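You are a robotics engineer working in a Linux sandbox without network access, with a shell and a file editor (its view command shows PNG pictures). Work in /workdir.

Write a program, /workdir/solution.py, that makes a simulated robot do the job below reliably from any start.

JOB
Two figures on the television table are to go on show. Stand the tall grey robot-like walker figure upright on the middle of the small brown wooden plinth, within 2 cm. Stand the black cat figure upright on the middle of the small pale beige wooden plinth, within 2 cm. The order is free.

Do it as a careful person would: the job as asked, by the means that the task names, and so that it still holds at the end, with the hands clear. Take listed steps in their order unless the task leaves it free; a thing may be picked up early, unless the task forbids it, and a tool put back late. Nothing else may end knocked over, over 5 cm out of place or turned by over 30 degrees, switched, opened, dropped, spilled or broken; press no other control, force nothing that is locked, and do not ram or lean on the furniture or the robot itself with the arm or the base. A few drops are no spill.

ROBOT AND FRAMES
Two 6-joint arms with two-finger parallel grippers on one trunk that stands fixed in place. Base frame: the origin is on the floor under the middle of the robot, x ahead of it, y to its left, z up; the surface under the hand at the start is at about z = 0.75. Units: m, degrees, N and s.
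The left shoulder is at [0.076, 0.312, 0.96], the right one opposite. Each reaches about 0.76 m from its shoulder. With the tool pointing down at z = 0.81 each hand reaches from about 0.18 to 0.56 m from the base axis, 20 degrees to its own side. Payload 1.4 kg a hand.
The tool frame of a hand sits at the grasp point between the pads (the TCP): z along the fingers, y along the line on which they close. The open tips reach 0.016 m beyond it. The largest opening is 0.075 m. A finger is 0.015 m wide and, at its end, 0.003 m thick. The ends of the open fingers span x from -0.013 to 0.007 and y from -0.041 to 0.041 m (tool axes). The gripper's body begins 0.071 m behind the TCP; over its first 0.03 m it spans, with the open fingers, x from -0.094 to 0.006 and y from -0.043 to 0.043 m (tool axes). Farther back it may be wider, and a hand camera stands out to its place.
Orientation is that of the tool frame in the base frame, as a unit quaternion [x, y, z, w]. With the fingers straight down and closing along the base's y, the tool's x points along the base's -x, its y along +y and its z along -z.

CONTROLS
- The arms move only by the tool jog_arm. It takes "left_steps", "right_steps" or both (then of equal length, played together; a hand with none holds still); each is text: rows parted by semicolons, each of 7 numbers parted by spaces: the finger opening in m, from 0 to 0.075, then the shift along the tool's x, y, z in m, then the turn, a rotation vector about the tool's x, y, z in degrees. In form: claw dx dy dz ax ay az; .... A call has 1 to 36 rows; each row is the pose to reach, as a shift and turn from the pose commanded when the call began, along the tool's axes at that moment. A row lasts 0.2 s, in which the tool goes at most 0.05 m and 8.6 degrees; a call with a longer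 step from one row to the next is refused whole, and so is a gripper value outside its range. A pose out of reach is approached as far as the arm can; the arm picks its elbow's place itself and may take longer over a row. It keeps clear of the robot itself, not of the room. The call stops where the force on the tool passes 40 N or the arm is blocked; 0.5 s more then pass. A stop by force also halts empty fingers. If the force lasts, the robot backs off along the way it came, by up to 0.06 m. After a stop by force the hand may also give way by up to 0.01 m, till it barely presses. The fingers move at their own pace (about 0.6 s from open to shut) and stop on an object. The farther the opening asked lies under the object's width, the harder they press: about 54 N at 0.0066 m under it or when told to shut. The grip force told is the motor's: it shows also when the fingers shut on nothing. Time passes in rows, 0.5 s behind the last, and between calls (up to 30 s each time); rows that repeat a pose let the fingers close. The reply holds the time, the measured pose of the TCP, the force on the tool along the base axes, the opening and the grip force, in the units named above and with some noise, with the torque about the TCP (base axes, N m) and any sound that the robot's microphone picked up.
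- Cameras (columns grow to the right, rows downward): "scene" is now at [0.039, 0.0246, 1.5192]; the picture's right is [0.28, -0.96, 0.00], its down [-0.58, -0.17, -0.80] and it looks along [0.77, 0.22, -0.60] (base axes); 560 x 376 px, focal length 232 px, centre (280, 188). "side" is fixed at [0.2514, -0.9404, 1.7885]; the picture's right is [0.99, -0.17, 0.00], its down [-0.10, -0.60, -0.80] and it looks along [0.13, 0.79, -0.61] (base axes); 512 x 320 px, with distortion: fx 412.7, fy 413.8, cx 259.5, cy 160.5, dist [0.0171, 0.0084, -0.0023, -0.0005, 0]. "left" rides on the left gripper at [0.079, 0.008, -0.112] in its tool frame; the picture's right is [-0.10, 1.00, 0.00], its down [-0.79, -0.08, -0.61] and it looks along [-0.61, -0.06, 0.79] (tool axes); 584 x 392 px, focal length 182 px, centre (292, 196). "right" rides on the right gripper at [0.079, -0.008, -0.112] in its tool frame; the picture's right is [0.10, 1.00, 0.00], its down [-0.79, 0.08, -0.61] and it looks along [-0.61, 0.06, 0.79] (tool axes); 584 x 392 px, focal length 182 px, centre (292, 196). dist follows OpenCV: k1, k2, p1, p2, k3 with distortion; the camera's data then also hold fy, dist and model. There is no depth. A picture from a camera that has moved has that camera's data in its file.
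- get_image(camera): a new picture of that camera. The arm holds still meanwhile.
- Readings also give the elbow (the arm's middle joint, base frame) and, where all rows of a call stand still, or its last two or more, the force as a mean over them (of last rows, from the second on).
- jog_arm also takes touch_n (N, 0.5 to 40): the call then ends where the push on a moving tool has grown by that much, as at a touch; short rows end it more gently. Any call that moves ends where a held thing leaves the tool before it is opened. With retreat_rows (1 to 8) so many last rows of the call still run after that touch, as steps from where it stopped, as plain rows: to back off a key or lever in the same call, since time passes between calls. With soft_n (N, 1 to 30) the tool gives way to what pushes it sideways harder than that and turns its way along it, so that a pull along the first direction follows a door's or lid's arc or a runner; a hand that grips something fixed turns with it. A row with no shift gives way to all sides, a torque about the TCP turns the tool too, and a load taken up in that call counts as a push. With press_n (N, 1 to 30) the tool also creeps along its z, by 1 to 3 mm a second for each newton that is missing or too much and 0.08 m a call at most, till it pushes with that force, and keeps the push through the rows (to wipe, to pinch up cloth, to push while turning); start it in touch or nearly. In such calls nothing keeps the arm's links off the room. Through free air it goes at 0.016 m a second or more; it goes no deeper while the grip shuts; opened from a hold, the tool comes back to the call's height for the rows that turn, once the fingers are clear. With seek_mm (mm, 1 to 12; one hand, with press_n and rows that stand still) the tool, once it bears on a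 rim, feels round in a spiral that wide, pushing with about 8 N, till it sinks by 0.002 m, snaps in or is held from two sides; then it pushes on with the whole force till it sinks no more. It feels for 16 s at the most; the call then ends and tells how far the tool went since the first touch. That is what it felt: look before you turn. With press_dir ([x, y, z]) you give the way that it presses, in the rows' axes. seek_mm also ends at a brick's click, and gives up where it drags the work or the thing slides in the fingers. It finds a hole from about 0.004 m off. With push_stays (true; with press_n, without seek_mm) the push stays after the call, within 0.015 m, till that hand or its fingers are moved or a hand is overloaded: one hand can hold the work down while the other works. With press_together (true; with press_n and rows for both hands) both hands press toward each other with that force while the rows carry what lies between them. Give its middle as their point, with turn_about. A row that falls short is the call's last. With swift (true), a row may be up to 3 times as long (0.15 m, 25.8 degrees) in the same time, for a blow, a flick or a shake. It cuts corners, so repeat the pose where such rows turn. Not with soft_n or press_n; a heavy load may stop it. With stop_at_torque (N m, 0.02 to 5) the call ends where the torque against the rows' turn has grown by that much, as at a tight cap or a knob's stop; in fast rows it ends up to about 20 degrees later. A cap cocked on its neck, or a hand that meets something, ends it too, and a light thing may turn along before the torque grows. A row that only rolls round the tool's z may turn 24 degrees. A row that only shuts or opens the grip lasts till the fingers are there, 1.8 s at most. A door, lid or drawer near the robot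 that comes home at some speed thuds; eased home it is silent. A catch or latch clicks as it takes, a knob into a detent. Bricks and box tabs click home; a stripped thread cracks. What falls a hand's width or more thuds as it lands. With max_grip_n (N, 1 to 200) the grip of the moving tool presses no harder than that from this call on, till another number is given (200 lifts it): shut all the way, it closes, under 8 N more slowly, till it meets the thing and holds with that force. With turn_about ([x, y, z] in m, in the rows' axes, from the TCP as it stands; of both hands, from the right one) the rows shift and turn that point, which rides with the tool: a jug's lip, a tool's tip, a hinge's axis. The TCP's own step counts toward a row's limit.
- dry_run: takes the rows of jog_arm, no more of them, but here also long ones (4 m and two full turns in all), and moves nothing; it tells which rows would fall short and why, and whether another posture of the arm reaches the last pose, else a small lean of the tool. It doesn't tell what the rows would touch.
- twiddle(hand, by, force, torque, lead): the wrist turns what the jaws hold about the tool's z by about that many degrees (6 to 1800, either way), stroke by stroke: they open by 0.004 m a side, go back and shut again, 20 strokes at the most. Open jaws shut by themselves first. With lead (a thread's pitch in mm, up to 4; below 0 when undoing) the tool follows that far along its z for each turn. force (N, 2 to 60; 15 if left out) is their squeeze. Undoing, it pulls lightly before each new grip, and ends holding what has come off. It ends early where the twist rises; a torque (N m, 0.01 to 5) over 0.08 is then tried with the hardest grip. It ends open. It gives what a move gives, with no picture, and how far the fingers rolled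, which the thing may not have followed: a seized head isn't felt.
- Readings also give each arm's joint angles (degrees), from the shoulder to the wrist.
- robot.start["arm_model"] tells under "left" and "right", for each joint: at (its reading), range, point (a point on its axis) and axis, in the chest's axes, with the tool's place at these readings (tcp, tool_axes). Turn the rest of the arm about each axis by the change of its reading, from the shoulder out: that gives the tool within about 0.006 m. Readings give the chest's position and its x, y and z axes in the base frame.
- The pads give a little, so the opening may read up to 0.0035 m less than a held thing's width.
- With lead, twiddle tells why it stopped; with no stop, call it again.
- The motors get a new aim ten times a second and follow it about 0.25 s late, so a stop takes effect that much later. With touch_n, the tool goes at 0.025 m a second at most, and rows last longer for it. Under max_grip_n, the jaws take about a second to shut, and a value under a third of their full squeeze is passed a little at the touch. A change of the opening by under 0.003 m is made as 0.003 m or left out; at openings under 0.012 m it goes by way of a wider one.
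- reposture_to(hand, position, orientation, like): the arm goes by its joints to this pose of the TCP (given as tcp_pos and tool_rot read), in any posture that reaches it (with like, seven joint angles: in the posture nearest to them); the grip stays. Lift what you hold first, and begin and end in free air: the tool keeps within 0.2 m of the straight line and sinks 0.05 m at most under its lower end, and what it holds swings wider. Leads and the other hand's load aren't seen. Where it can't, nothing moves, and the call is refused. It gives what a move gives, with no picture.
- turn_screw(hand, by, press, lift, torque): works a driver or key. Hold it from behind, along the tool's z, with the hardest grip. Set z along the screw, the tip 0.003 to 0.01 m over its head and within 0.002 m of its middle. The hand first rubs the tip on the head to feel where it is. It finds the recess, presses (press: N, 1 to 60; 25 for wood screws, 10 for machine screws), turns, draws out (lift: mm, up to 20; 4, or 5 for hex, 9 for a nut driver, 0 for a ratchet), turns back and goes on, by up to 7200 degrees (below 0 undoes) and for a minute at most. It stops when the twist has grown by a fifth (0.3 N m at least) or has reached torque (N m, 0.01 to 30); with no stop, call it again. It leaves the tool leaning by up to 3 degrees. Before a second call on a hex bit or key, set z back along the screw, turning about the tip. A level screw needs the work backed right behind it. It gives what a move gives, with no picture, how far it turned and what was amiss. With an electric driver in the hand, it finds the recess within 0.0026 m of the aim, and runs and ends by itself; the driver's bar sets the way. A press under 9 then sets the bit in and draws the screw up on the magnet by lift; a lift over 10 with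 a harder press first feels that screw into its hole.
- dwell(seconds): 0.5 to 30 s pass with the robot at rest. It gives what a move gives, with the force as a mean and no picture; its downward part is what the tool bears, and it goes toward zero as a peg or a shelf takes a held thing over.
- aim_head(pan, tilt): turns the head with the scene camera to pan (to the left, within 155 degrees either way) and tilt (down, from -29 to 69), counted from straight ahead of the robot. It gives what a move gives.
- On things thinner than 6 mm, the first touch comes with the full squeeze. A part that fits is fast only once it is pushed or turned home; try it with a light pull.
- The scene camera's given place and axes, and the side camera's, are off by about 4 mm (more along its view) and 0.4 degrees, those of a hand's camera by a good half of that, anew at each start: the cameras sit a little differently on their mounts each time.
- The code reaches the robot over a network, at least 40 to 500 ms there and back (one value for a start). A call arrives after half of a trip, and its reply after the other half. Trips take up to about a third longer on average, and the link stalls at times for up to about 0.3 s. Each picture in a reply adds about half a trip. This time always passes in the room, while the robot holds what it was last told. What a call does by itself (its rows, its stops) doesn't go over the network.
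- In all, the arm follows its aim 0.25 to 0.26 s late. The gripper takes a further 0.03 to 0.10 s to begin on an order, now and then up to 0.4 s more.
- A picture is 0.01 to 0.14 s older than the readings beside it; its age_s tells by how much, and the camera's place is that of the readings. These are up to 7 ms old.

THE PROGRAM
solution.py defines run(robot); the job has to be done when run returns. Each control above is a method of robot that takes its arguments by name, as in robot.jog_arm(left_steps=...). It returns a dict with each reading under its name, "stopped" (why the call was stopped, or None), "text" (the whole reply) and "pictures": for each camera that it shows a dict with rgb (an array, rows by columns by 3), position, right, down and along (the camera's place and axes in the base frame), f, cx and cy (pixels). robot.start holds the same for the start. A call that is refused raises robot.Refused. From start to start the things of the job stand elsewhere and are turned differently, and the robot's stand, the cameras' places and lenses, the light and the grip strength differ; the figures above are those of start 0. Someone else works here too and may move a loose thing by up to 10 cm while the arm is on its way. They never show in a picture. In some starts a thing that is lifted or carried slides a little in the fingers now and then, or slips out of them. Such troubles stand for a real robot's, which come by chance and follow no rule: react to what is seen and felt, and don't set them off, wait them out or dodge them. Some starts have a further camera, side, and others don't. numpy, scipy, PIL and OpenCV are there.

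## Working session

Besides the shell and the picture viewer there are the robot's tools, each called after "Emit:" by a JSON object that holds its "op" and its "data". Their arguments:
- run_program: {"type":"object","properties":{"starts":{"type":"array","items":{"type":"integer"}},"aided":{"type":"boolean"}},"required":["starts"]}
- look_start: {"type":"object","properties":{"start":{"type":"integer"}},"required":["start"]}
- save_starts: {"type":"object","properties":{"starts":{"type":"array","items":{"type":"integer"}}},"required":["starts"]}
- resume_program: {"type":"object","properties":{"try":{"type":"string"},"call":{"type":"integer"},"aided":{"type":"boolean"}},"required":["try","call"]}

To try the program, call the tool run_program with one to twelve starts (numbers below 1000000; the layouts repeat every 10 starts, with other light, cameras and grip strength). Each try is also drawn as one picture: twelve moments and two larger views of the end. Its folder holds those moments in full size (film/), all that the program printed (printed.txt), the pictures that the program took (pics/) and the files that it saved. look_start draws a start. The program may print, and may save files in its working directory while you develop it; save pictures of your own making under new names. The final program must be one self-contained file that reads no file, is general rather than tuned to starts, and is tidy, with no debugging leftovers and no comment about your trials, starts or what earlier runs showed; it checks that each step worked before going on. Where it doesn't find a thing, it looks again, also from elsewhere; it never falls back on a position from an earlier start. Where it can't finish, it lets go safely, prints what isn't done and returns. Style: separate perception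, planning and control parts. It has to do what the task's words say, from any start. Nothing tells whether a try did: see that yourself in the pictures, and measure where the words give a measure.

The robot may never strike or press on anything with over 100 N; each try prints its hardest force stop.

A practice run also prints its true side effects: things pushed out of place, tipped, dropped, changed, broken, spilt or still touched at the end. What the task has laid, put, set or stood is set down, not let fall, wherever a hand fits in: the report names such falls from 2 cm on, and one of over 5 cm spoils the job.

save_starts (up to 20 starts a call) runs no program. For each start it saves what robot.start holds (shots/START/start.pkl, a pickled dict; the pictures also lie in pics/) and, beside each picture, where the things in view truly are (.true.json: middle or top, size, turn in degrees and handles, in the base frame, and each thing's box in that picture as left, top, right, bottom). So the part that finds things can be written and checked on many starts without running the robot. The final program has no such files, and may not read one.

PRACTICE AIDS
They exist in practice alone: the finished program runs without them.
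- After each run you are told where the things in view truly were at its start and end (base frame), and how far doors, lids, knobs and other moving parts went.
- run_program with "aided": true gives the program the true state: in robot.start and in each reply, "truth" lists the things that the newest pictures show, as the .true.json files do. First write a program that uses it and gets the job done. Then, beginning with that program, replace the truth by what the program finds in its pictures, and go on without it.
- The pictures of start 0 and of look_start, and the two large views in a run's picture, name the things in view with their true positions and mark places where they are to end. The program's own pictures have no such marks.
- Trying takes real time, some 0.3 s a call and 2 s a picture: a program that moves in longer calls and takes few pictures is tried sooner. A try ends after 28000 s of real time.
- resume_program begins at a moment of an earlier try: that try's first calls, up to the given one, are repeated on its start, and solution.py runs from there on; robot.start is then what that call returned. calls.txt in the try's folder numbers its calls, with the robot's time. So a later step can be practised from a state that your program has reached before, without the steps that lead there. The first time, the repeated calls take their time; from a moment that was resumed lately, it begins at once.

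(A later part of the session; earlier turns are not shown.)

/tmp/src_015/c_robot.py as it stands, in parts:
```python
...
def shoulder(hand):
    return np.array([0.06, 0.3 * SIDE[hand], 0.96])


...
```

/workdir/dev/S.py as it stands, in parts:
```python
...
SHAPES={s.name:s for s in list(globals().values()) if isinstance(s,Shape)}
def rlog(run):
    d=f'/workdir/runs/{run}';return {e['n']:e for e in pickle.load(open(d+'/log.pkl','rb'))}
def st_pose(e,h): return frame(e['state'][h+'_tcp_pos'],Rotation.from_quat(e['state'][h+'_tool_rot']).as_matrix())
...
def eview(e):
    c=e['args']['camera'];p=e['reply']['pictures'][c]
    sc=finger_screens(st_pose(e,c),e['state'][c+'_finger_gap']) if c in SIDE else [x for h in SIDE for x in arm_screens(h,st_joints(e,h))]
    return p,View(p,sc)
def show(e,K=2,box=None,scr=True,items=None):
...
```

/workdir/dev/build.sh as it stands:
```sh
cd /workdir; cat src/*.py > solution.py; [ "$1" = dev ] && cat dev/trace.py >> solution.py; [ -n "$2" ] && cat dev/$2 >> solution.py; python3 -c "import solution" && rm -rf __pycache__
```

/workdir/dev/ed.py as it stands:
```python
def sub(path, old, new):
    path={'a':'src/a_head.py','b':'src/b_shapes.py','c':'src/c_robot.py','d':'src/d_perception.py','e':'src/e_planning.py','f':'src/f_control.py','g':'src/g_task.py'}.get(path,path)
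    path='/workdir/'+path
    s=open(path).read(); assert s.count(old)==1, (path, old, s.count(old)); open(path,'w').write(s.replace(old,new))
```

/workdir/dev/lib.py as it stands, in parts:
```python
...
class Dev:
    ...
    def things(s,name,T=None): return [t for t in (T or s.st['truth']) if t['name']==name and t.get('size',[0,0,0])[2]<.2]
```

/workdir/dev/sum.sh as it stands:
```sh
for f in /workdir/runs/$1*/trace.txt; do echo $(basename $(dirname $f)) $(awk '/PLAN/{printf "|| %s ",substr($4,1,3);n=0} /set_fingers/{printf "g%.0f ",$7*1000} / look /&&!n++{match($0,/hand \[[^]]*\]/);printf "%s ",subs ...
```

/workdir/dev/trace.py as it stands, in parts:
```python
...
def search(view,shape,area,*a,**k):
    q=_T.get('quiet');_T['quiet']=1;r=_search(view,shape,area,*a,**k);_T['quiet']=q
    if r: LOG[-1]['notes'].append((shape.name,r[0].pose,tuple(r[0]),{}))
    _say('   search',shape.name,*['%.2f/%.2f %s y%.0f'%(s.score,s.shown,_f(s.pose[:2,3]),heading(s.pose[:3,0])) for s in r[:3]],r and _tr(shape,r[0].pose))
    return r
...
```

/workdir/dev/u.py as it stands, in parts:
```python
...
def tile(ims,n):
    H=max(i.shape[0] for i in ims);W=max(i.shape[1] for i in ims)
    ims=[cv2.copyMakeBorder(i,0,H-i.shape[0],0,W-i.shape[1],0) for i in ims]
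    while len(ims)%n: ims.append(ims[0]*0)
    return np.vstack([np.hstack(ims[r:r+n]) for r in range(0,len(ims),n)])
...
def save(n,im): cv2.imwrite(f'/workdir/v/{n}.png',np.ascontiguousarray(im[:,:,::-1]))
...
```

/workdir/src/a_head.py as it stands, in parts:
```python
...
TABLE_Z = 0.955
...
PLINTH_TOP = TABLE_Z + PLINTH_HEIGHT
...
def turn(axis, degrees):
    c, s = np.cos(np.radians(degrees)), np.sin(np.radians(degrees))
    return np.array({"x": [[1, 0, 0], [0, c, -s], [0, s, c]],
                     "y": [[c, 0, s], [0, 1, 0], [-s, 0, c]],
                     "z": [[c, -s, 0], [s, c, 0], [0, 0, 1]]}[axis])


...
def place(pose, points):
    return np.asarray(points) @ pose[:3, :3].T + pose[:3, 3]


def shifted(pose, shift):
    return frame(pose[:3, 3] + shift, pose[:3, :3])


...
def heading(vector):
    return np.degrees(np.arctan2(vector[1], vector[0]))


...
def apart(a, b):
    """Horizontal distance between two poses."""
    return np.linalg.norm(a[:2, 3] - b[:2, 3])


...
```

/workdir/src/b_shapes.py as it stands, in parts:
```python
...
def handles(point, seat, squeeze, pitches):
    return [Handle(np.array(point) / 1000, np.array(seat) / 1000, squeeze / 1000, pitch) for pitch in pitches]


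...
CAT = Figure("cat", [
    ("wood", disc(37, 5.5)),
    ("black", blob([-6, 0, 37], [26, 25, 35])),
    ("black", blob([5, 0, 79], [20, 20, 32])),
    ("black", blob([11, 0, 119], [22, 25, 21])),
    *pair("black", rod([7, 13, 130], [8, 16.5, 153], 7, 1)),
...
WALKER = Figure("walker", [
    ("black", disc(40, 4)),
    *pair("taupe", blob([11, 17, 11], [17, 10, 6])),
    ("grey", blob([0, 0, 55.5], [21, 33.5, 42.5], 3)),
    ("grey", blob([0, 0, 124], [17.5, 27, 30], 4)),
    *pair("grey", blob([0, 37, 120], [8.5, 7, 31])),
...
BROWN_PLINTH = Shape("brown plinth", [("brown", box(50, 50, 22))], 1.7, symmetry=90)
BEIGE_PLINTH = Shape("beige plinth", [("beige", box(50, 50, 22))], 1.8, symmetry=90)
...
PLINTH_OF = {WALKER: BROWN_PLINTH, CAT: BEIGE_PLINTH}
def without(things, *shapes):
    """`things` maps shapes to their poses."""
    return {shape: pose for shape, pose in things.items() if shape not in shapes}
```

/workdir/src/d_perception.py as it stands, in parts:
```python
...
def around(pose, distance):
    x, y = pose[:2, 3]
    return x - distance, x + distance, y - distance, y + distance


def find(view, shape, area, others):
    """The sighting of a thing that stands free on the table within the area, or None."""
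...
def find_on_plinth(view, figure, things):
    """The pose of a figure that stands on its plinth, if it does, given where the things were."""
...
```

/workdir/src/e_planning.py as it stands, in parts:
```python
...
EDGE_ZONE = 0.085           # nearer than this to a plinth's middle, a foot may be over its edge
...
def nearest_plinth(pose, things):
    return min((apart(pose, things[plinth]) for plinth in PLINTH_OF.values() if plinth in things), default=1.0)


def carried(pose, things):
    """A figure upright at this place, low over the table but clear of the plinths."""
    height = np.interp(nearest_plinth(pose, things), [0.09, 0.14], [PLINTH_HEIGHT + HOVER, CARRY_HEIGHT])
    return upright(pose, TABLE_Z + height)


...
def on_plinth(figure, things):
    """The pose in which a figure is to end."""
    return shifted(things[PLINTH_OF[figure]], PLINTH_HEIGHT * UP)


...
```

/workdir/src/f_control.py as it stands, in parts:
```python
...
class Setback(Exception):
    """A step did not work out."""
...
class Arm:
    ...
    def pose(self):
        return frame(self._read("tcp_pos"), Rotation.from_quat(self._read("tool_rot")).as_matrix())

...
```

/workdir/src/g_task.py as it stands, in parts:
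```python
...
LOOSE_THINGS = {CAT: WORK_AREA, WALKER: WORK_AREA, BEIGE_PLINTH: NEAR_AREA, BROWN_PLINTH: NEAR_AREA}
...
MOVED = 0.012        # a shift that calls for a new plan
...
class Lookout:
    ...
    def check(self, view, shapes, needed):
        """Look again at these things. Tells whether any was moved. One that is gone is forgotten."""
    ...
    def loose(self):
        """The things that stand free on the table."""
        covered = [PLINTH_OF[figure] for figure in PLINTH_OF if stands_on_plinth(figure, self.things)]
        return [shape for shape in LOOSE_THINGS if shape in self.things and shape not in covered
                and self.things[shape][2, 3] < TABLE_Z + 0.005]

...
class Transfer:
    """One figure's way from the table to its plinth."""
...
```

View /workdir/runs/038_start119/film.png

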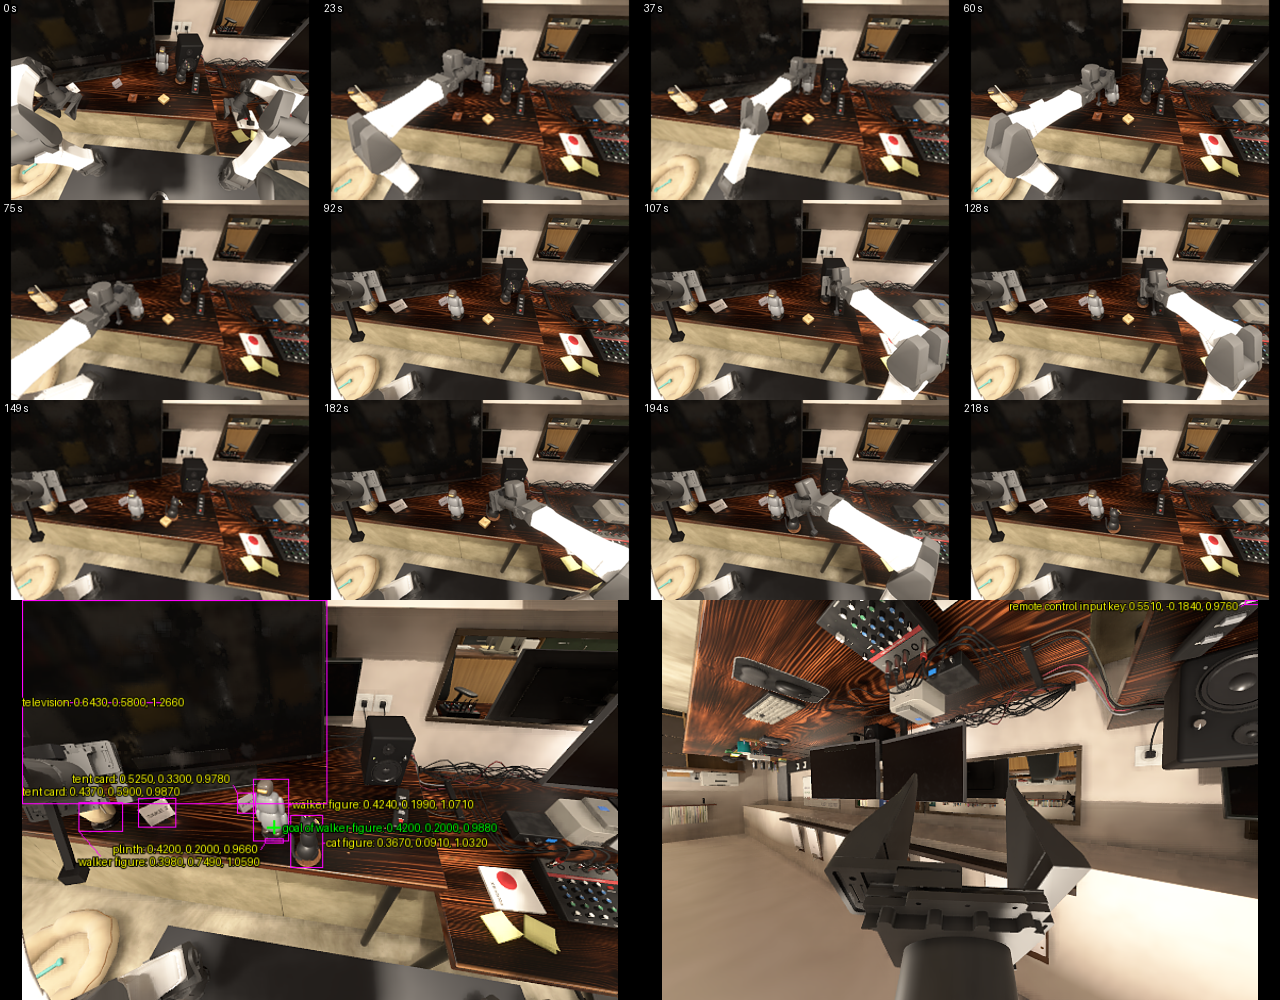

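```bash
cd /workdir/dev; cat > t119.py <<'E'
from S import *
L=rlog('038_start119')
ims=[]
for n in (111,122,146,149,152,178):
    e=L[n];print(n,e['control'],e['args'])
    ims.append(show(e,K=5,box=(230,170,350,280),scr=False,items=[]))
save(tile(ims,3),'a')
p,v=eview(L[122])
for z in (TABLE_Z,PLINTH_TOP):
    for s in search(v,CAT,(0.38,0.5,-0.06,0.07),z,{},1): print(z,s.score,s.shown,s.pose[:3,3])
    c=search(v,CAT,(0.38,0.5,-0.06,0.07),z,{},1)[0].pose
    for s in search(v,BEIGE_PLINTH,(0.32,0.52,-0.08,0.12),TABLE_Z,{CAT:c}): print('  plinth',s.score,s.shown,s.pose[:3,3])
E
python3 t119.py; cat u.py | head -40; cat trace.py
```

```text
111 get_image {'camera': 'scene'}
122 get_image {'camera': 'scene'}
146 get_image {'camera': 'scene'}
149 get_image {'camera': 'scene'}
152 get_image {'camera': 'scene'}
178 get_image {'camera': 'scene'}
import sys,pickle,numpy as np,cv2,glob
sys.path.insert(0,'/workdir/dev')
from lib import *
np.set_printoptions(precision=4,suppress=True,linewidth=170)
def load(d): return pickle.load(open(f'/workdir/runs/{d}/log.pkl','rb'))
def proj(c,P):
    d=np.asarray(P,float)-c['position'];z=d@c['along']
    return np.stack([c['cx']+c['f']*(d@c['right'])/z,c['cy']+c['f']*(d@c['down'])/z],-1)
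def tile(ims,n):
    H=max(i.shape[0] for i in ims);W=max(i.shape[1] for i in ims)
    ims=[cv2.copyMakeBorder(i,0,H-i.shape[0],0,W-i.shape[1],0) for i in ims]
    while len(ims)%n: ims.append(ims[0]*0)
    return np.vstack([np.hstack(ims[r:r+n]) for r in range(0,len(ims),n)])
def gam(im,g=.6): return (255*(im/255.)**g).astype(np.uint8)
def save(n,im): cv2.imwrite(f'/workdir/v/{n}.png',np.ascontiguousarray(im[:,:,::-1]))
def rect(c,ctr,px=3000,w=.06,z0=-.02,z1=.18,grid=True):
    """picture warped on the vertical plane through ctr that faces the camera"""
    d=np.r_[(ctr-c['position'])[:2],0];d/=np.linalg.norm(d);e=np.array([d[1],-d[0],0])
    a=np.arange(-w,w,1/px);z=np.arange(z1,z0,-1/px)
    P=np.r_[ctr[:2],.955]+a[None,:,None]*e+z[:,None,None]*np.array([0,0,1.])
    uv=proj(c,P).astype(np.float32)
    im=gam(cv2.remap(c['rgb'],uv[...,0],uv[...,1],cv2.INTER_CUBIC))
    if grid:
        for zz in np.arange(0,z1,.02):
            y=int((z1-zz)*px);cv2.line(im,(0,y),(12,y),(0,255,0));cv2.putText(im,f'{zz*1000:.0f}',(14,y+4),0,.35,(0,255,0))
            for aa in np.arange(-.04,.041,.02): cv2.circle(im,(int((aa+w)*px),y),1,(0,255,0),-1)
    return im


# ---------------------------------------------------------------- dev trace
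import pickle, time, traceback
LOG, _T = [], {}
def _tp(t):
    if 'figure' in t['name']:
        R=turn('z',t['yaw']-90);off=[0,-.0025,0] if 'cat' in t['name'] else [0,0,0]
        return frame(np.array(t['centre'])+R@off-[0,0,t['size'][2]/2],R)
    return frame(np.array(t['centre'])-[0,0,t['size'][2]/2],turn('z',t['yaw']))
def _f(v,k=1000): return '['+' '.join('%.0f'%(x*k) for x in v)+']'
def _say(*a):
    print('#%d t%.0f'%(_T['n'],_T['link'].readings.get('time_s',0)),*a)
def _tr(shape,pose):
    nm={CAT:'cat figure',WALKER:'walker figure'}.get(shape,'plinth' if 'plinth' in shape.name else '')
    c=[t for t in _T.get('truth',[]) if t['name']==nm and t['size'][2]<.2]
    if not c: return ''
    t=min(c,key=lambda t:apart(_tp(t),pose))
    return 'err %s tilt %s'%(_f(pose[:3,3]-_tp(t)[:3,3]),t.get('tilt'))
_call=Link.call
def _c(self,control,**a):
    _T['link']=self;_T['n']=_T.get('n',0)+1
    w=time.time();r=_call(self,control,**a);w=time.time()-w
    if r.get('truth') and (control!='get_image' or a['camera']=='scene'): _T['truth']=r['truth']
    LOG.append(dict(n=_T['n'],control=control,args=a,reply=r,state={k:v for k,v in self.readings.items() if k not in('pictures','truth','text','arm_model')},notes=[],wall=w))
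    for k in r:
        if 'sound' in k or 'reach' in k: _say('  !',k,r[k])
    if r.get('stopped'): _say('  ! stopped',r['stopped'])
    return r
Link.call=_c
_fit=fit
def fit(view,shape,guess,doubt,blurs,others=None,**k):
    s=_fit(view,shape,guess,doubt,blurs,others,**k)
    if not _T.get('quiet'):
        LOG[-1]['notes'].append((shape.name,guess,s and tuple(s),{o.name:p for o,p in (others or {}).items()}))
        _say('   fit',LOG[-1]['args'].get('camera'),shape.name,s and 'score %.2f shown %.2f at %s d %s lean %.1f %s'%(s.score,s.shown,_f(s.pose[:3,3]),_f(s.pose[:3,3]-guess[:3,3]),lean(s.pose),_tr(shape,s.pose)))
    return s
_fcu=find_close_up
def find_close_up(view,shape,guesses,*a):
    q=_T.get('quiet');_T['quiet']=1;p=_fcu(view,shape,guesses,*a);_T['quiet']=q;guess=guesses[0]
    s=p is not None and rate(view,shape,p);hd=[0,0,.8*shape.height]
    LOG[-1]['notes'].append((shape.name,guess,s and tuple(s),{}))
    if s: _T['hand']=p
    _say('   hand',shape.name,s and 'score %.2f d %s lean %.1f %s'%(s.score,_f(place(p,hd)-place(guess,hd)),lean(p),_tr(shape,p)))
    return p
_fif=find_in_fingers
def find_in_fingers(view,shape,pose,tool):
    p=_fif(view,shape,pose,tool)
    if p is not None: _T['hand']=p
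    if p is not pose: _say('  ! slid' if p is not None else '  ! not in fingers')
    return p
_fl=find_leaning
def find_leaning(view,shape,*a):
    _T['quiet']=1;p=_fl(view,shape,*a);_T['quiet']=0
    _say('   leaning?' if p is None else '  ! leaning',shape.name,p is not None and '%s %.0f %s'%(_f(p[:3,3]),lean(p),_tr(shape,p)))
    return p
_search=search
def search(view,shape,area,*a,**k):
    q=_T.get('quiet');_T['quiet']=1;r=_search(view,shape,area,*a,**k);_T['quiet']=q
    if r: LOG[-1]['notes'].append((shape.name,r[0].pose,tuple(r[0]),{}))
    _say('   search',shape.name,*['%.2f/%.2f %s y%.0f'%(s.score,s.shown,_f(s.pose[:2,3]),heading(s.pose[:3,0])) for s in r[:3]],r and _tr(shape,r[0].pose))
    return r
def _wrap(cls,name,show=None):
    f=getattr(cls,name)
    def g(self,*a,**k):
        n=_T.get('n',0)
        if not show and _T.get('link'): _say(cls.__name__+'.'+name)
        r=f(self,*a,**k)
        if show: _say(' ',name,'(%d calls)'%(_T['n']-n),show(self,r,*a))
        return r
    setattr(cls,name,g)
_wrap(Arm,'go',lambda s,r,g,*a:'%s at %s off %s %.1fdeg J3 %.0f lag %s F %s'%(s.hand,_f(s.pose[:3,3]),_f(s.pose[:3,3]-g[:3,3]),np.linalg.norm(rotation_vector(s.pose[:3,:3].T@g[:3,:3])),s.joints[2],_f(s.aim-s.joints,10),_f(s._read('ft_force'),1)))
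_wrap(Arm,'lower',lambda s,r,*a:'%s -> %s at %s'%(_f(a[:2]),r,_f(s.pose[:3,3])))
_wrap(Arm,'set_fingers',lambda s,r,*a:'gap %.4f at %s'%(s.gap,_f(s.pose[:3,3])))
_wrap(Arm,'release',lambda s,r,*a:'gap %.4f at %s'%(s.gap,_f(s.pose[:3,3])))
_wrap(Arm,'park',lambda s,r,*a:s.hand)
for _k,_v in list(vars(Transfer).items()):
    if _k in('take','lift','carry','set_down','let_go','abandon'): _wrap(Transfer,_k)
_wrap(Transfer,'look',lambda s,r:'head in hand %s gap %.1f foot %s lean %.1f %s'%(_f(place(np.linalg.inv(s.arm.pose)@_T['hand'],s.grip.handle.point)),s.arm.gap*1000,_f(s.pose[:3,3]),lean(s.pose),_tr(s.figure,s.pose)))
_plan=plan_next
def plan_next(*a):
    g=_plan(*a)
    _say('PLAN',g and '%s %s cost %.1f pitch %.0f az %.0f'%(g.figure.name,g.hand,g.cost,np.degrees(np.arcsin(-g.pose[2,2])),heading(g.pose[:3,2])))
    return g
_run=run
def run(robot):
    import builtins,io,contextlib
    out=io.StringIO();t0=time.process_time();w0=time.time()
    try:
        with contextlib.redirect_stdout(out): _run(robot)
    except BaseException: out.write(traceback.format_exc())
    pickle.dump(LOG,open('log.pkl','wb'));open('trace.txt','w').write(out.getvalue())
    print('\n'.join(l[:150] for l in out.getvalue().split('\n') if l and (l[0]!='#' or ' ! ' in l))[-900:],'| calls',_T['n'],'cpu %.0f wall %.0f'%(time.process_time()-t0,time.time()-w0))Traceback (most recent call last):
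  File "/workdir/dev/t119.py", line 7, in <module>
    save(tile(ims,3),'a')
    ~~~~^^^^^^^^^^^^^^^^^
  File "/workdir/dev/u.py", line 15, in save
    def save(n,im): cv2.imwrite(f'/workdir/v/{n}.png',np.ascontiguousarray(im[:,:,::-1]))
                                                                           ~~^^^^^^^^^^
TypeError: string indices must be integers, not 'tuple'
```

```bash
cd /workdir/dev; sed -i "s/save(tile(ims,3),'a')/save('a',tile(ims,3))/" t119.py; python3 t119.py
```

```text
111 get_image {'camera': 'scene'}
122 get_image {'camera': 'scene'}
146 get_image {'camera': 'scene'}
149 get_image {'camera': 'scene'}
152 get_image {'camera': 'scene'}
178 get_image {'camera': 'scene'}
0.955 1.4894760847091675 1.0 [ 0.4544 -0.0058  0.955 ]
0.955 0.8097920417785645 1.0 [ 0.4568 -0.012   0.955 ]
0.955 0.6691811680793762 1.0 [ 0.4604 -0.0091  0.955 ]
  plinth 3.0447418689727783 0.7254901960784313 [0.4039 0.0304 0.955 ]
  plinth 0.1979391723871231 1.0 [ 0.3491 -0.0407  0.955 ]
  plinth 0.1830567717552185 1.0 [0.3479 0.0922 0.955 ]
  plinth 0.18140539526939392 1.0 [0.3481 0.104  0.955 ]
0.977 1.2515554428100586 1.0 [ 0.4367 -0.0042  0.977 ]
0.977 0.9271900653839111 1.0 [ 0.4393 -0.002   0.977 ]
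0.977 0.8385407328605652 1.0 [ 0.4435 -0.0095  0.977 ]
0.977 0.7468007802963257 1.0 [ 0.4427 -0.0086  0.977 ]
  plinth 3.0550150871276855 0.7254901960784313 [0.404  0.0302 0.955 ]
  plinth 0.1979391723871231 1.0 [ 0.3491 -0.0407  0.955 ]
  plinth 0.1830567717552185 1.0 [0.3479 0.0922 0.955 ]
  plinth 0.18140539526939392 1.0 [0.3481 0.104  0.955 ]
```

View /workdir/v/a.png

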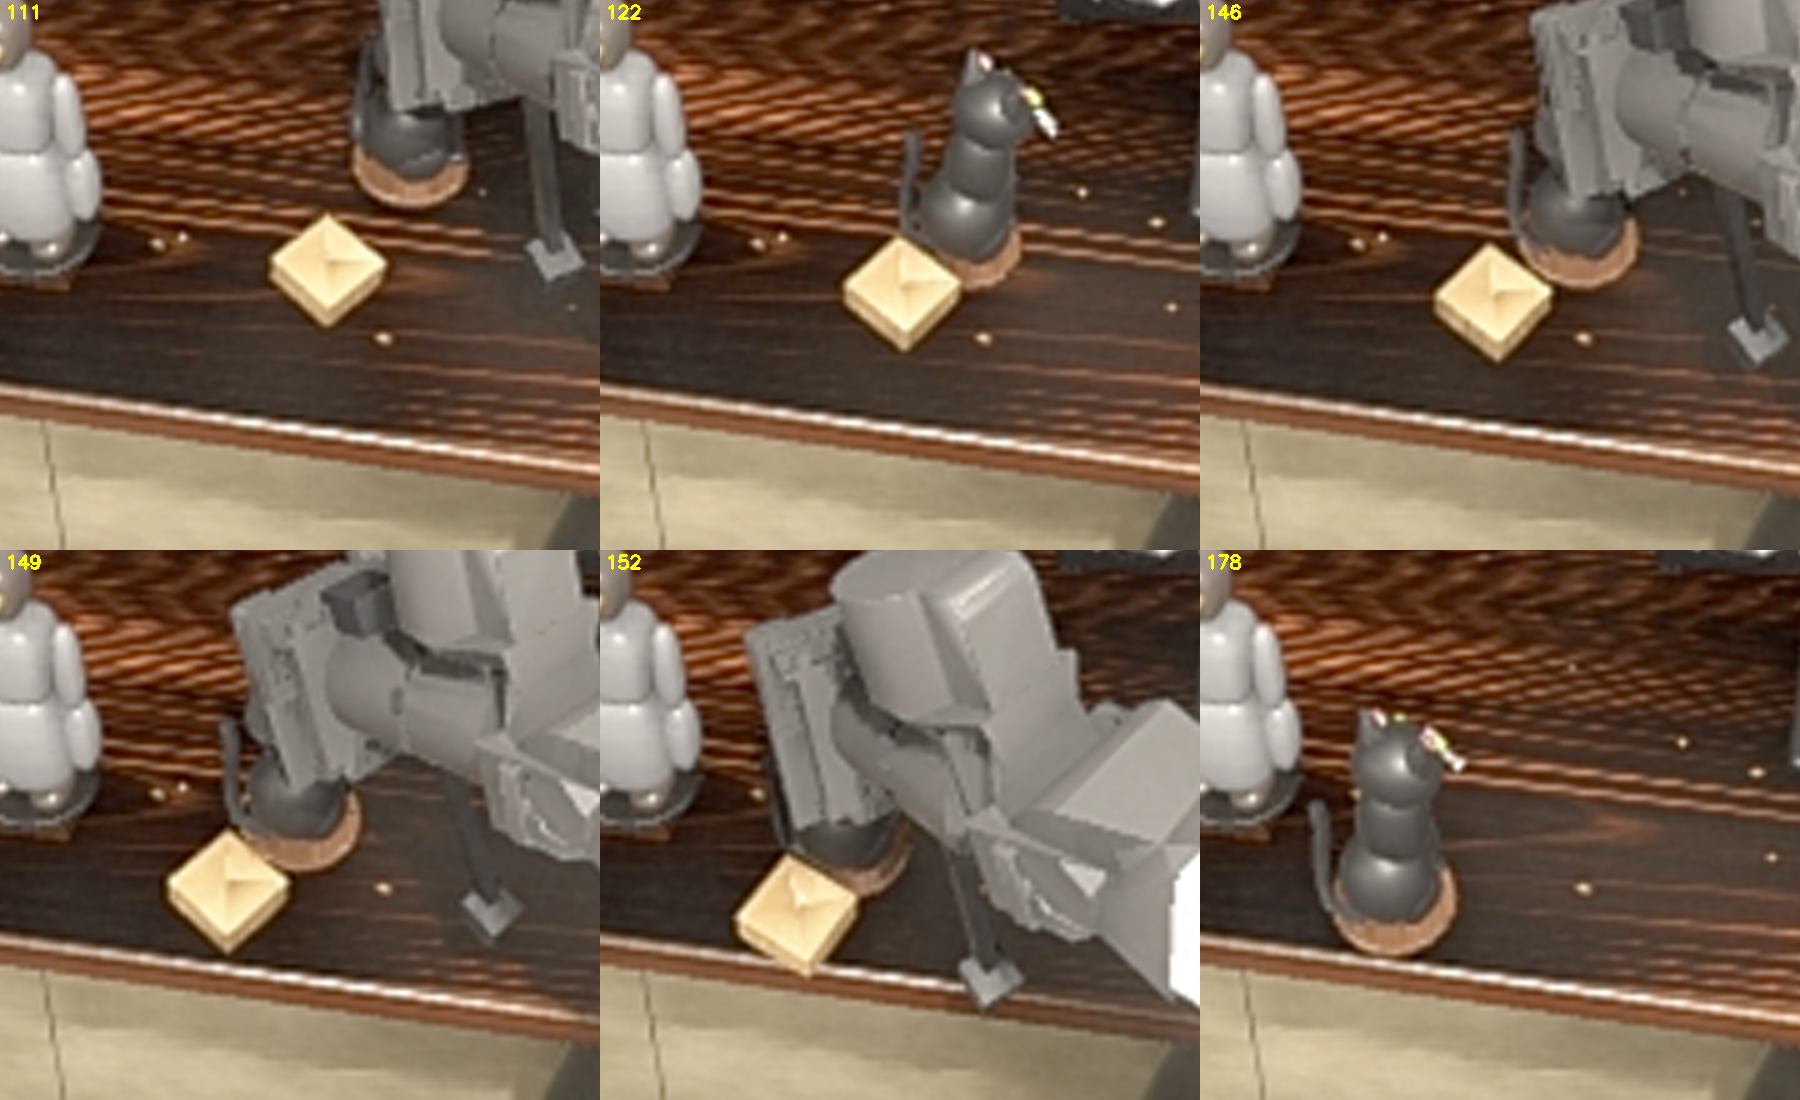

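```bash
cd /workdir/dev; cat > gh.py <<'E'
from S import *
import re
res={'cat':[],'walker':[]}
for d in sorted(glob.glob('/workdir/runs/03[78]_start*')+glob.glob('/workdir/runs/02[01]_start*')):
    run=os.path.basename(d)
    if not os.path.exists(d+'/log.pkl'): continue
    L=rlog(run);T=open(d+'/trace.txt').read().split('\n')
    for l in T:
        m=re.match(r'#(\d+) t\d+ Transfer.lift',l)
        if m:
            e=L[int(m[1])]
            for n,g,s,o in e['notes']:
                if s:
                    sh=SHAPES[n];h=sh.handles[0].point
                    dz=(place(s[0],h)[2]-h[2]-TABLE_Z)*1000
                    res[n].append((round(dz,1),run,round(st_pose(e,e['args']['camera'])[0,3],2)))
for n,r in res.items():
    a=np.array([x[0] for x in r]);print(n,len(a),a.mean(),a.std(),sorted(r)[:4],sorted(r)[-5:])
E
python3 gh.py
```

```text
cat 49 0.7551020408163265 8.748808927085383 [(np.float64(-19.0), '021_start106', np.float64(0.58)), (np.float64(-17.3), '037_start46', np.float64(0.57)), (np.float64(-16.5), '037_start46', np.float64(0.57)), (np.float64(-14.1), '038_start116', np.float64(0.57))] [(np.float64(12.8), '037_start13', np.float64(0.53)), (np.float64(13.8), '020_start35', np.float64(0.47)), (np.float64(15.2), '021_start103', np.float64(0.52)), (np.float64(17.1), '037_start103', np.float64(0.53)), (np.float64(17.3), '021_start103', np.float64(0.53))]
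walker 43 2.2395348837209306 9.287604631101976 [(np.float64(-18.8), '020_start35', np.float64(0.71)), (np.float64(-18.0), '021_start105', np.float64(0.71)), (np.float64(-16.6), '038_start115', np.float64(0.71)), (np.float64(-15.7), '021_start100', np.float64(0.7))] [(np.float64(12.0), '021_start102', np.float64(0.69)), (np.float64(12.4), '037_start12', np.float64(0.68)), (np.float64(13.0), '021_start101', np.float64(0.69)), (np.float64(13.3), '037_start21', np.float64(0.68)), (np.float64(15.9), '038_start111', np.float64(0.69))]
```

```bash
cd /workdir/dev; python3 - <<'E'
from ed import sub
sub('d','''    """The pose of a figure that stands on its plinth, if it does, given where the things were."""
    plinth = things[PLINTH_OF[figure]]
    expected = figure in things and apart(things[figure], plinth) < 0.03
    for seen in search(view, figure, around(plinth, 0.03), PLINTH_TOP, without(things, figure), candidates=1):
        if seen.score > (0.7 if expected else 1) * figure.least_score and apart(seen.pose, plinth) < 0.03:
            return seen.pose
    return None
''','''    """The poses of a figure and its plinth if the one stands on the other, given where the things were.
    A plinth that shows neither under the figure nor beside it is taken to be where it was."""
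    plinth = PLINTH_OF[figure]
    under = things[plinth]
    expected = figure in things and apart(things[figure], under) < 0.03
    for seen in search(view, figure, around(under, 0.03), PLINTH_TOP, without(things, figure), candidates=1):
        if seen.score > (0.7 if expected else 1) * figure.least_score and apart(seen.pose, under) < 0.03:
            bare = find(view, plinth, around(under, 0.07), {**without(things, plinth), figure: seen.pose})
            under = bare.pose if bare else under
            return {figure: seen.pose, plinth: under} if apart(seen.pose, under) < 0.03 else {}
    return {}
''')
sub('g','''        """Add what this view shows. A plinth under its figure is taken to be where it was."""
        for figure, plinth in PLINTH_OF.items():
            if plinth in before and plinth not in self.things and figure not in self.things:
                pose = find_on_plinth(view, figure, before)
                if pose is not None:
                    self.things.update({figure: pose, plinth: before[plinth]})
''','''        """Add what this view shows, given where the things were before."""
        for figure, plinth in PLINTH_OF.items():
            if plinth in before and plinth not in self.things and figure not in self.things:
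                self.things.update(find_on_plinth(view, figure, before))
''')
sub('g','''        lookout.things[figure] = self.pose
        return lookout.check(view, [shape for shape in lookout.loose() if shape is not figure], (self.plinth,))
''','''        lookout.things[figure], plinth = self.pose, lookout.things[self.plinth]
        moved = lookout.check(view, [shape for shape in lookout.loose() if shape is not figure], (self.plinth,))
        if apart(plinth, lookout.things[self.plinth]) > MOVED and nearest_plinth(self.pose, lookout.things) < EDGE_ZONE:
            raise Setback(f"the {self.plinth.name} has shifted right beside the {figure.name}")
        return moved
''')
sub('e','''    """Where a figure is after the lift, which also draws it in a little."""
    return carried(shifted(pose, 0.015 * turn("z", heading(shoulder(hand) - pose[:3, 3]))[:, 0]), things)
''','''    """Where a figure is after the lift, which also draws it in a little unless a plinth is in the way."""
    inward = 0.015 if nearest_plinth(pose, things) > EDGE_ZONE else 0
    return carried(shifted(pose, inward * turn("z", heading(shoulder(hand) - pose[:3, 3]))[:, 0]), things)
''')
E
sh sum.sh 038 2>/dev/null | cut -c1-330; grep -v "fit scene\|fit left\|fit right" ../runs/038_start116/trace.txt | cut -c1-170 | sed -n '8,200p' | grep -v "search loud\|search tent\|   go " 
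```

```text
038_start110 || cat g47 [-6 -1 -10] rel+5 || wal g32 [-6 1 -5] rel+2 || Non
038_start111 || cat g46 [-4 -3 -10] rel+6 || wal g35 [-8 1 -5] rel-1 || Non
038_start112 || cat g42 [-2 0 -7] rel+2 || wal g36 OUT#80 || wal g36 g75 g35 g75 g34 [-6 -1 -7] rel+0 || Non
038_start113 || cat g45 [-6 -3 -6] rel+2 || wal g32 [-6 -0 -5] rel+2 || Non
038_start114 || wal g33 [-6 -1 -4] rel+3 || cat g46 [-3 -1 -7] rel+3 || Non
038_start115 || cat g44 [-4 0 -5] rel+2 || wal g36 [-8 1 -11] rel-1 || Non
038_start116 || wal g38 [-11 2 0] SLID#42 || wal g37 [-10 4 -6] rel+3 || cat g46 [-5 -4 -4] SLID#152 || cat g44 [-5 -4 -4] SLID#200 rel+6 || Non
038_start117 || cat g43 [-3 2 -8] rel+0 || wal g35 [-10 -1 -12] rel+7 || Non
038_start118 || cat g46 [-6 -2 -9] rel+5 || wal g35 [-11 2 -6] rel+6 || Non
038_start119 || wal g32 [-12 -2 -10] rel+6 || cat g42 [-6 6 -8] OUT#112 || cat g43 [-2 5 -5] SLID#151 rel+3 || Non
#9 t11 PLAN walker left cost 6.0 pitch -6 az -48
#9 t11 Transfer.take
#15 t23    hand walker score 1.66 d [-13 -4 -5] lean 2.6 
#19 t26    hand walker score 1.70 d [-0 1 -1] lean 4.1 
#25 t32    hand walker score 1.67 d [-1 -2 3] lean 0.6 
#28 t34    hand walker score 1.69 d [-1 -1 2] lean 0.8 
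#29 t36   set_fingers (1 calls) gap 0.0384 at [700 3 1115]
#30 t36    hand walker score 1.72 d [5 -4 2] lean 2.8 
#30 t36 Transfer.lift
#34 t39   look (2 calls) head in hand [-11 2 0] gap 38.4 foot [695 19 972] lean 0.8 
#34 t39 Transfer.carry
#37 t41   look (2 calls) head in hand [-11 2 0] gap 38.4 foot [650 47 981] lean 0.6 
#39 t43    hand walker score 1.82 d [-3 3 -5] lean 3.1 
#40 t43   look (2 calls) head in hand [-11 2 0] gap 38.4 foot [609 82 980] lean 0.3 
#42 t46    hand walker score 1.93 d [-8 5 -6] lean 2.9 
#42 t46   ! slid
Setback: the walker has slid in the fingers.
#42 t46 Transfer.abandon
#53 t56   lower (11 calls) [11 80] -> True at [551 105 1112]
#56 t60   release (2 calls) gap 0.0750 at [554 104 1117]
#62 t68   park (2 calls) left
#64 t69    search walker -0.00/0.96 [425 201] y-175 -0.02/0.98 [402 188] y-64 -0.03/1.00 [401 190] y-101 
#64 t69    search cat 0.07/0.88 [442 43] y47 0.07/0.99 [439 33] y-162 0.00/0.95 [446 31] y-49 
#64 t69    search cat 1.84/1.00 [569 -73] y65 1.27/1.00 [568 -73] y16 0.95/1.00 [569 -71] y-57 
#64 t69    search walker 1.87/1.00 [560 113] y-59 1.86/1.00 [560 113] y-59 1.86/1.00 [561 113] y78 
#64 t69    search beige plinth 3.09/1.00 [453 29] y36 0.88/1.00 [299 -85] y-16 0.57/1.00 [429 205] y-0 
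#64 t69    search brown plinth 2.24/1.00 [428 205] y0 0.98/1.00 [334 -326] y1 0.79/0.92 [430 -34] y7 
#64 t69 PLAN walker left cost 0.0 pitch 12 az -21
#64 t69 Transfer.take
#70 t80    hand walker score 1.97 d [-6 -5 -4] lean 2.5 
#73 t83    search walker 1.64/0.38 [562 113] y-106 1.62/0.38 [562 113] y-106 1.56/0.34 [562 114] y76 
#74 t83    hand walker score 2.06 d [-1 2 -1] lean 4.9 
#76 t86    hand walker score 1.74 d [-1 -1 0] lean 4.9 
#79 t89    hand walker score 1.90 d [-3 -0 -1] lean 5.0 
#80 t91   set_fingers (1 calls) gap 0.0367 at [555 108 1111]
#81 t91    hand walker score 2.10 d [3 2 2] lean 6.7 
#81 t91 Transfer.lift
#86 t95   look (2 calls) head in hand [-10 4 -6] gap 36.7 foot [544 118 983] lean 0.2 
#86 t95 Transfer.carry
#90 t98   look (2 calls) head in hand [-10 4 -6] gap 36.7 foot [519 137 988] lean 0.2 
#93 t99    search brown plinth 2.12/0.64 [429 208] y3 2.07/0.65 [428 208] y2 0.39/1.00 [432 154] y0 
#93 t99   look (2 calls) head in hand [-10 4 -6] gap 36.7 foot [495 150 992] lean 0.2 
#96 t102    search brown plinth 1.02/0.82 [550 200] y21 0.31/0.85 [440 84] y-0 0.08/0.40 [361 283] y5 
#96 t102   look (2 calls) head in hand [-10 4 -6] gap 36.7 foot [422 208 995] lean 0.3 
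#96 t102 Transfer.set_down
#101 t105    search brown plinth 1.65/0.41 [428 204] y-6 0.96/0.80 [552 197] y20 0.31/0.92 [440 90] y2 
#101 t105   look (2 calls) head in hand [-10 4 -6] gap 36.7 foot [429 206 990] lean 0.3 
#109 t112   lower (8 calls) [7 31] -> True at [433 201 1132]
#112 t113   look (2 calls) head in hand [-10 4 -6] gap 36.7 foot [434 207 977] lean 0.8 
#112 t113 Transfer.let_go
#114 t115   release (2 calls) gap 0.0746 at [433 203 1135]
#120 t123   park (2 calls) left
#122 t124    search walker 1.80/0.94 [440 203] y-88 1.69/0.94 [438 202] y92 1.47/0.94 [439 203] y-46 
#122 t124    search cat 0.08/1.00 [439 32] y-160 0.07/1.00 [436 32] y38 0.02/0.97 [453 24] y122 
#122 t124    search cat 1.86/1.00 [569 -73] y65 1.14/1.00 [569 -72] y117 0.95/1.00 [568 -72] y-55 
#122 t124    search beige plinth 3.10/1.00 [453 29] y35 0.88/1.00 [299 -86] y-16 0.51/1.00 [539 337] y48 
#122 t124 PLAN cat right cost 0.1 pitch 32 az 24
#122 t124 Transfer.take
#128 t133    hand cat score 1.75 d [-6 -17 -21] lean 2.0 
#134 t139    search cat 1.71/0.22 [569 -73] y-98 1.50/0.39 [569 -73] y65 0.96/0.38 [569 -71] y123 
#135 t139    hand cat score 1.57 d [7 3 3] lean 4.4 
#139 t143    hand cat score 1.72 d [-3 1 5] lean 1.6 
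#141 t145    hand cat score 1.73 d [4 3 1] lean 4.4 
#142 t148   set_fingers (1 calls) gap 0.0458 at [573 -77 1029]
#143 t148    hand cat score 1.75 d [3 -4 -1] lean 5.5 
#143 t148 Transfer.lift
#148 t152   look (2 calls) head in hand [-5 -4 -4] gap 45.8 foot [555 -82 981] lean 0.2 
#148 t152 Transfer.carry
#152 t156    hand cat score 1.43 d [2 1 -34] lean 6.0 
#152 t156   ! slid
Setback: the cat has slid in the fingers.
#152 t156 Transfer.abandon
#155 t160   lower (3 calls) [-6 80] -> True at [536 -58 1066]
#160 t165   release (4 calls) gap 0.0750 at [537 -56 1074]
#166 t174   park (2 calls) right
#168 t175    search walker 1.84/0.94 [439 203] y-88 1.73/0.94 [438 202] y92 1.46/0.94 [440 203] y-45 
#168 t175    search cat 0.12/0.94 [472 -24] y-131 0.07/1.00 [436 32] y38 0.03/1.00 [441 33] y-176 
#168 t175    search cat 1.70/1.00 [545 -42] y95 1.16/1.00 [546 -41] y28 0.98/1.00 [546 -41] y-66 
#168 t175    search beige plinth 3.11/1.00 [453 29] y35 0.89/1.00 [294 -86] y-30 0.51/1.00 [539 336] y47 
#168 t175 PLAN cat right cost 0.1 pitch 32 az 28
#168 t175 Transfer.take
#174 t184    hand cat score 1.64 d [-6 -16 -21] lean 2.0 
#178 t188    search cat 1.83/0.18 [546 -42] y-114 1.50/0.43 [546 -39] y98 0.90/0.40 [546 -41] y28 
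#179 t188    hand cat score 1.62 d [7 1 3] lean 2.9 
#186 t195    hand cat score 1.67 d [0 -0 5] lean 2.0 
#188 t197    hand cat score 1.62 d [0 3 -0] lean 2.5 
#189 t199   set_fingers (1 calls) gap 0.0437 at [548 -49 1030]
#190 t199    hand cat score 1.74 d [7 -5 0] lean 5.0 
#190 t199 Transfer.lift
#195 t204   look (2 calls) head in hand [-5 -4 -4] gap 43.7 foot [535 -51 991] lean 0.2 
#195 t204 Transfer.carry
#198 t206   look (2 calls) head in hand [-5 -4 -4] gap 43.7 foot [515 -31 994] lean 0.5 
#200 t208    hand cat score 1.44 d [-5 -7 -25] lean 7.3 
#200 t208   ! slid
#201 t208   look (2 calls) head in hand [18 -2 5] gap 44.6 foot [465 36 976] lean 9.5 
#201 t208 Transfer.set_down
#207 t215    search beige plinth 2.68/0.37 [454 29] y34 0.23/1.00 [360 34] y3 0.23/1.00 [360 34] y3 
#207 t215   look (2 calls) head in hand [18 -2 5] gap 44.5 foot [451 28 988] lean 0.4 
#213 t221   lower (6 calls) [5 29] -> True at [451 29 1080]
#216 t222   look (2 calls) head in hand [18 -2 5] gap 44.5 foot [454 30 977] lean 0.2 
#216 t222 Transfer.let_go
#218 t224   release (2 calls) gap 0.0750 at [453 29 1086]
#224 t233   park (2 calls) right
#226 t234    search walker 1.80/0.94 [439 203] y-88 1.70/0.94 [438 202] y92 1.48/0.94 [440 203] y-45 
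#226 t234    search cat 1.48/0.98 [450 32] y140 1.03/0.96 [451 31] y33 0.96/0.96 [451 32] y93 
#226 t234 PLAN None
```

```bash
cd /workdir/dev; cat > ev8.py <<'E'
from S import *
from multiprocessing import Pool
_find=find
def job(run):
    global find
    L=rlog(run);out=[];before=None
    for n,e in L.items():
        if e['control']=='get_image' and L[n-1]['control']=='aim_head' if n>1 else False:
            p,v=eview(e)
            if before is None:
                before={}
                for sh in (CAT,WALKER,BEIGE_PLINTH,BROWN_PLINTH):
                    s=_find(v,sh,LOOSE_THINGS[sh],before)
                    if s: before[sh]=s.pose
                continue
            for fig,pl in PLINTH_OF.items():
                if pl not in before: continue
                log=[]
                def find(view,shape,area,others):
                    r=search(view,shape,area,TABLE_Z,others);s=_find(view,shape,area,others);log.append((r,s));return s
                b=dict(before);b[fig]=on_plinth(fig,b)
                r=find_on_plinth(v,fig,b)
                if log:
                    top=log[0][0]
                    out.append('%s #%d %s %s top %s %s'%(run,n,fig.name,'ON' if r else 'NOT',top and '%.2f/%.2f'%(top[0].score,top[0].shown),'BARE d %.0f'%(apart(log[0][1].pose,before[pl])*1000) if log[0][1] else ''))
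    return out
runs=[os.path.basename(d) for d in sorted(glob.glob('/workdir/runs/03[78]_start*')+glob.glob('/workdir/runs/02[01]_start*')+glob.glob('/workdir/runs/01[67]_start*')) if os.path.exists(d+'/log.pkl')]
with Pool(4) as P: R=sum(P.map(job,runs),[])
print(len(R))
for r in R:
    if 'NOT' in r or 'BARE' in r: print(r)
import re
for nm in ('cat','walker'):
    s=sorted(float(m[1]) for r in R if nm in r and 'BARE' not in r and (m:=re.search(r'top (-?[\d.]+)/',r)))
    print(nm,len(s),s[-8:])
E
nproc; time python3 ev8.py
```

```text
2
0
cat 0 []
walker 0 []
real	2m1.810s
user	3m57.467s
sys	0m2.370s
```

```bash
cd /workdir/dev; sed -i 's/^from multiprocessing import Pool/from multiprocessing import Pool\nimport S/; s/^    global find$//; s/^                b=dict(before);/                S.find=find;b=dict(before);/; s/Pool(4)/Pool(2)/' ev8.py; time python3 ev8.py
```

```text
223
016_start20 #60 cat ON top 2.39/0.35 BARE d 1
016_start20 #122 cat ON top 2.55/0.36 BARE d 1
016_start23 #66 cat ON top 3.61/0.32 BARE d 0
016_start23 #129 cat ON top 3.43/0.34 BARE d 0
016_start25 #50 cat ON top 2.55/0.35 BARE d 1
016_start25 #109 cat ON top 2.63/0.31 BARE d 1
016_start26 #347 cat ON top 3.27/0.31 BARE d 0
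016_start27 #47 cat ON top 3.33/0.37 BARE d 0
016_start27 #106 cat ON top 3.23/0.37 BARE d 0
016_start28 #56 cat ON top 3.00/0.35 BARE d 1
016_start28 #129 cat ON top 3.00/0.37 BARE d 1
017_start26 #170 cat ON top 2.52/0.31 BARE d 1
017_start36 #111 cat ON top 2.81/0.38 BARE d 0
017_start46 #182 cat ON top 2.67/0.51 BARE d 11
020_start33 #69 cat ON top 3.60/0.37 BARE d 2
020_start33 #132 cat ON top 3.65/0.37 BARE d 1
020_start34 #160 cat ON top 3.08/0.37 BARE d 1
020_start35 #56 cat ON top 3.23/0.42 BARE d 2
020_start35 #102 cat ON top 3.16/0.33 BARE d 0
020_start35 #163 cat ON top 3.13/0.33 BARE d 1
020_start35 #210 cat ON top 3.15/0.31 BARE d 0
021_start100 #64 cat ON top 2.78/0.43 BARE d 1
021_start100 #123 cat ON top 2.90/0.45 BARE d 1
021_start105 #53 cat ON top 2.60/0.37 BARE d 2
021_start105 #114 cat ON top 2.43/0.38 BARE d 1
021_start106 #117 cat ON top 2.91/0.40 BARE d 1
021_start107 #50 cat ON top 3.38/0.37 BARE d 1
021_start107 #109 cat ON top 3.43/0.39 BARE d 0
037_start103 #55 cat ON top 3.41/0.36 BARE d 1
037_start103 #141 cat ON top 3.37/0.34 BARE d 0
037_start104 #128 cat ON top 3.19/0.35 BARE d 1
037_start20 #68 cat ON top 2.69/0.37 BARE d 2
037_start46 #196 cat ON top 3.17/0.35 BARE d 2
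038_start110 #58 cat ON top 2.83/0.40 BARE d 0
038_start110 #122 cat ON top 2.79/0.38 BARE d 1
038_start113 #67 cat ON top 3.00/0.39 BARE d 0
038_start113 #138 cat ON top 2.94/0.39 BARE d 1
038_start114 #120 cat ON top 3.50/0.35 BARE d 1
038_start119 #122 cat NOT top 3.10/0.73 BARE d 23
cat 89 [0.49, 0.49, 0.5, 0.5, 0.5, 0.51, 0.54, 0.54]
walker 95 [0.79, 0.79, 0.8, 0.81, 0.84, 0.84, 0.91, 1.69]
real	2m9.496s
user	4m11.804s
sys	0m1.913s
```

```bash
cd /workdir; sh dev/build.sh dev; awk 'length>120' src/*.py; sed -n 118,123p runs/038_start119/calls.txt | cut -c1-150
```

```text
118 143.5 s jog_arm
119 147.9 s jog_arm
120 148.8 s reposture_to
121 150.1 s aim_head
122 150.3 s get_image
123 155.4 s jog_arm
```

Emit:
{"op": "resume_program", "data": {"try": "038_start119", "call": 120}}

```text
start 119: the program ran to its end; ended at 274 s after 91 calls; force stops 0; side effects: none; picture: runs/039_start119/film.png
truly, at the start (base frame, m): walker figure middle [0.69, 0.045, 1.049], turned -100.0 degrees; plinth middle [0.42, 0.2, 0.966], turned 0.0 degrees; cat figure middle [0.611, -0.089, 1.032], turned -3.0 degrees; plinth middle [0.428, 0.015, 0.966], turned -39.0 degrees; sticky note pad middle [0.325, -0.51, 0.753], turned -70.0 degrees; disc mailer middle [0.455, -0.59, 0.756], turned 2.0 degrees; tent card middle [0.437, 0.59, 0.987], turned -35.0 degrees; sticky note pad middle [0.322, -0.62, 0.753], turned -115.0 degrees; remote control power key middle [0.514, -0.177, 0.976], slid to -0.0 (shut 0.0, open 0.003); remote control input key middle [0.551, -0.184, 0.976], slid to -0.0 (shut 0.0, open 0.003); remote control middle [0.585, -0.19, 0.963], turned 80.0 degrees; remote control louder key middle [0.585, -0.19, 0.976], slid to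 -0.0 (shut 0.0, open 0.003); tent card middle [0.525, 0.33, 0.978], turned -35.0 degrees; walker figure middle [0.398, 0.749, 1.059], turned -70.0 degrees; remote control quieter key middle [0.619, -0.196, 0.976], slid to -0.0 (shut 0.0, open 0.003); audio mixer mic level knob middle [0.383, -0.73, 0.788], turned to 0.0 degrees (shut 0.0, open 270.0)
truly, at the end (base frame, m): walker figure middle [0.424, 0.199, 1.071], turned -97.0 degrees; plinth middle [0.42, 0.2, 0.966], turned 0.0 degrees; cat figure middle [0.415, 0.034, 1.054], turned 53.0 degrees; plinth middle [0.408, 0.03, 0.966], turned -35.0 degrees; tent card middle [0.437, 0.59, 0.987], turned -35.0 degrees; tent card middle [0.525, 0.33, 0.978], turned -35.0 degrees; walker figure middle [0.398, 0.749, 1.059], turned -70.0 degrees; television middle [0.643, 0.58, 1.266], turned -70.0 degrees
truly, parts that move: remote control power key slides from 0 (shut) to 3 (open) mm: -0 at the start, -0 to -0 on the way, -0 at the end; remote control input key slides from 0 (shut) to 3 (open) mm: -0 at the start, -0 to -0 on the way, -0 at the end; remote control louder key slides from 0 (shut) to 3 (open) mm: -0 at the start, -0 to -0 on the way, -0 at the end; remote control quieter key slides from 0 (shut) to 3 (open) mm: -0 at the start, -0 to -0 on the way, -0 at the end; audio mixer mic level knob turns from 0 (shut) to 270 (open) degrees: 0 at the start, 0 to 0 on the way, 0 at the end; audio mixer mic pan knob turns from 0 (shut) to 270 (open) degrees: 135 at the start, 135 to 135 on the way, 135 at the end; audio mixer mic bass knob turns from 0 (shut) to 270 (open) degrees: 135 at the start, 135 to 135 on the way, 135 at the end; television speaker volume knob turns from 0 (shut) to 270 (open) degrees: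 135 at the start, 135 to 135 on the way, 135 at the end
#48 t215   ! slid
Not done: the walker isn't seen on the middle of the brown plinth. | calls 91 cpu 20 wall 390
```

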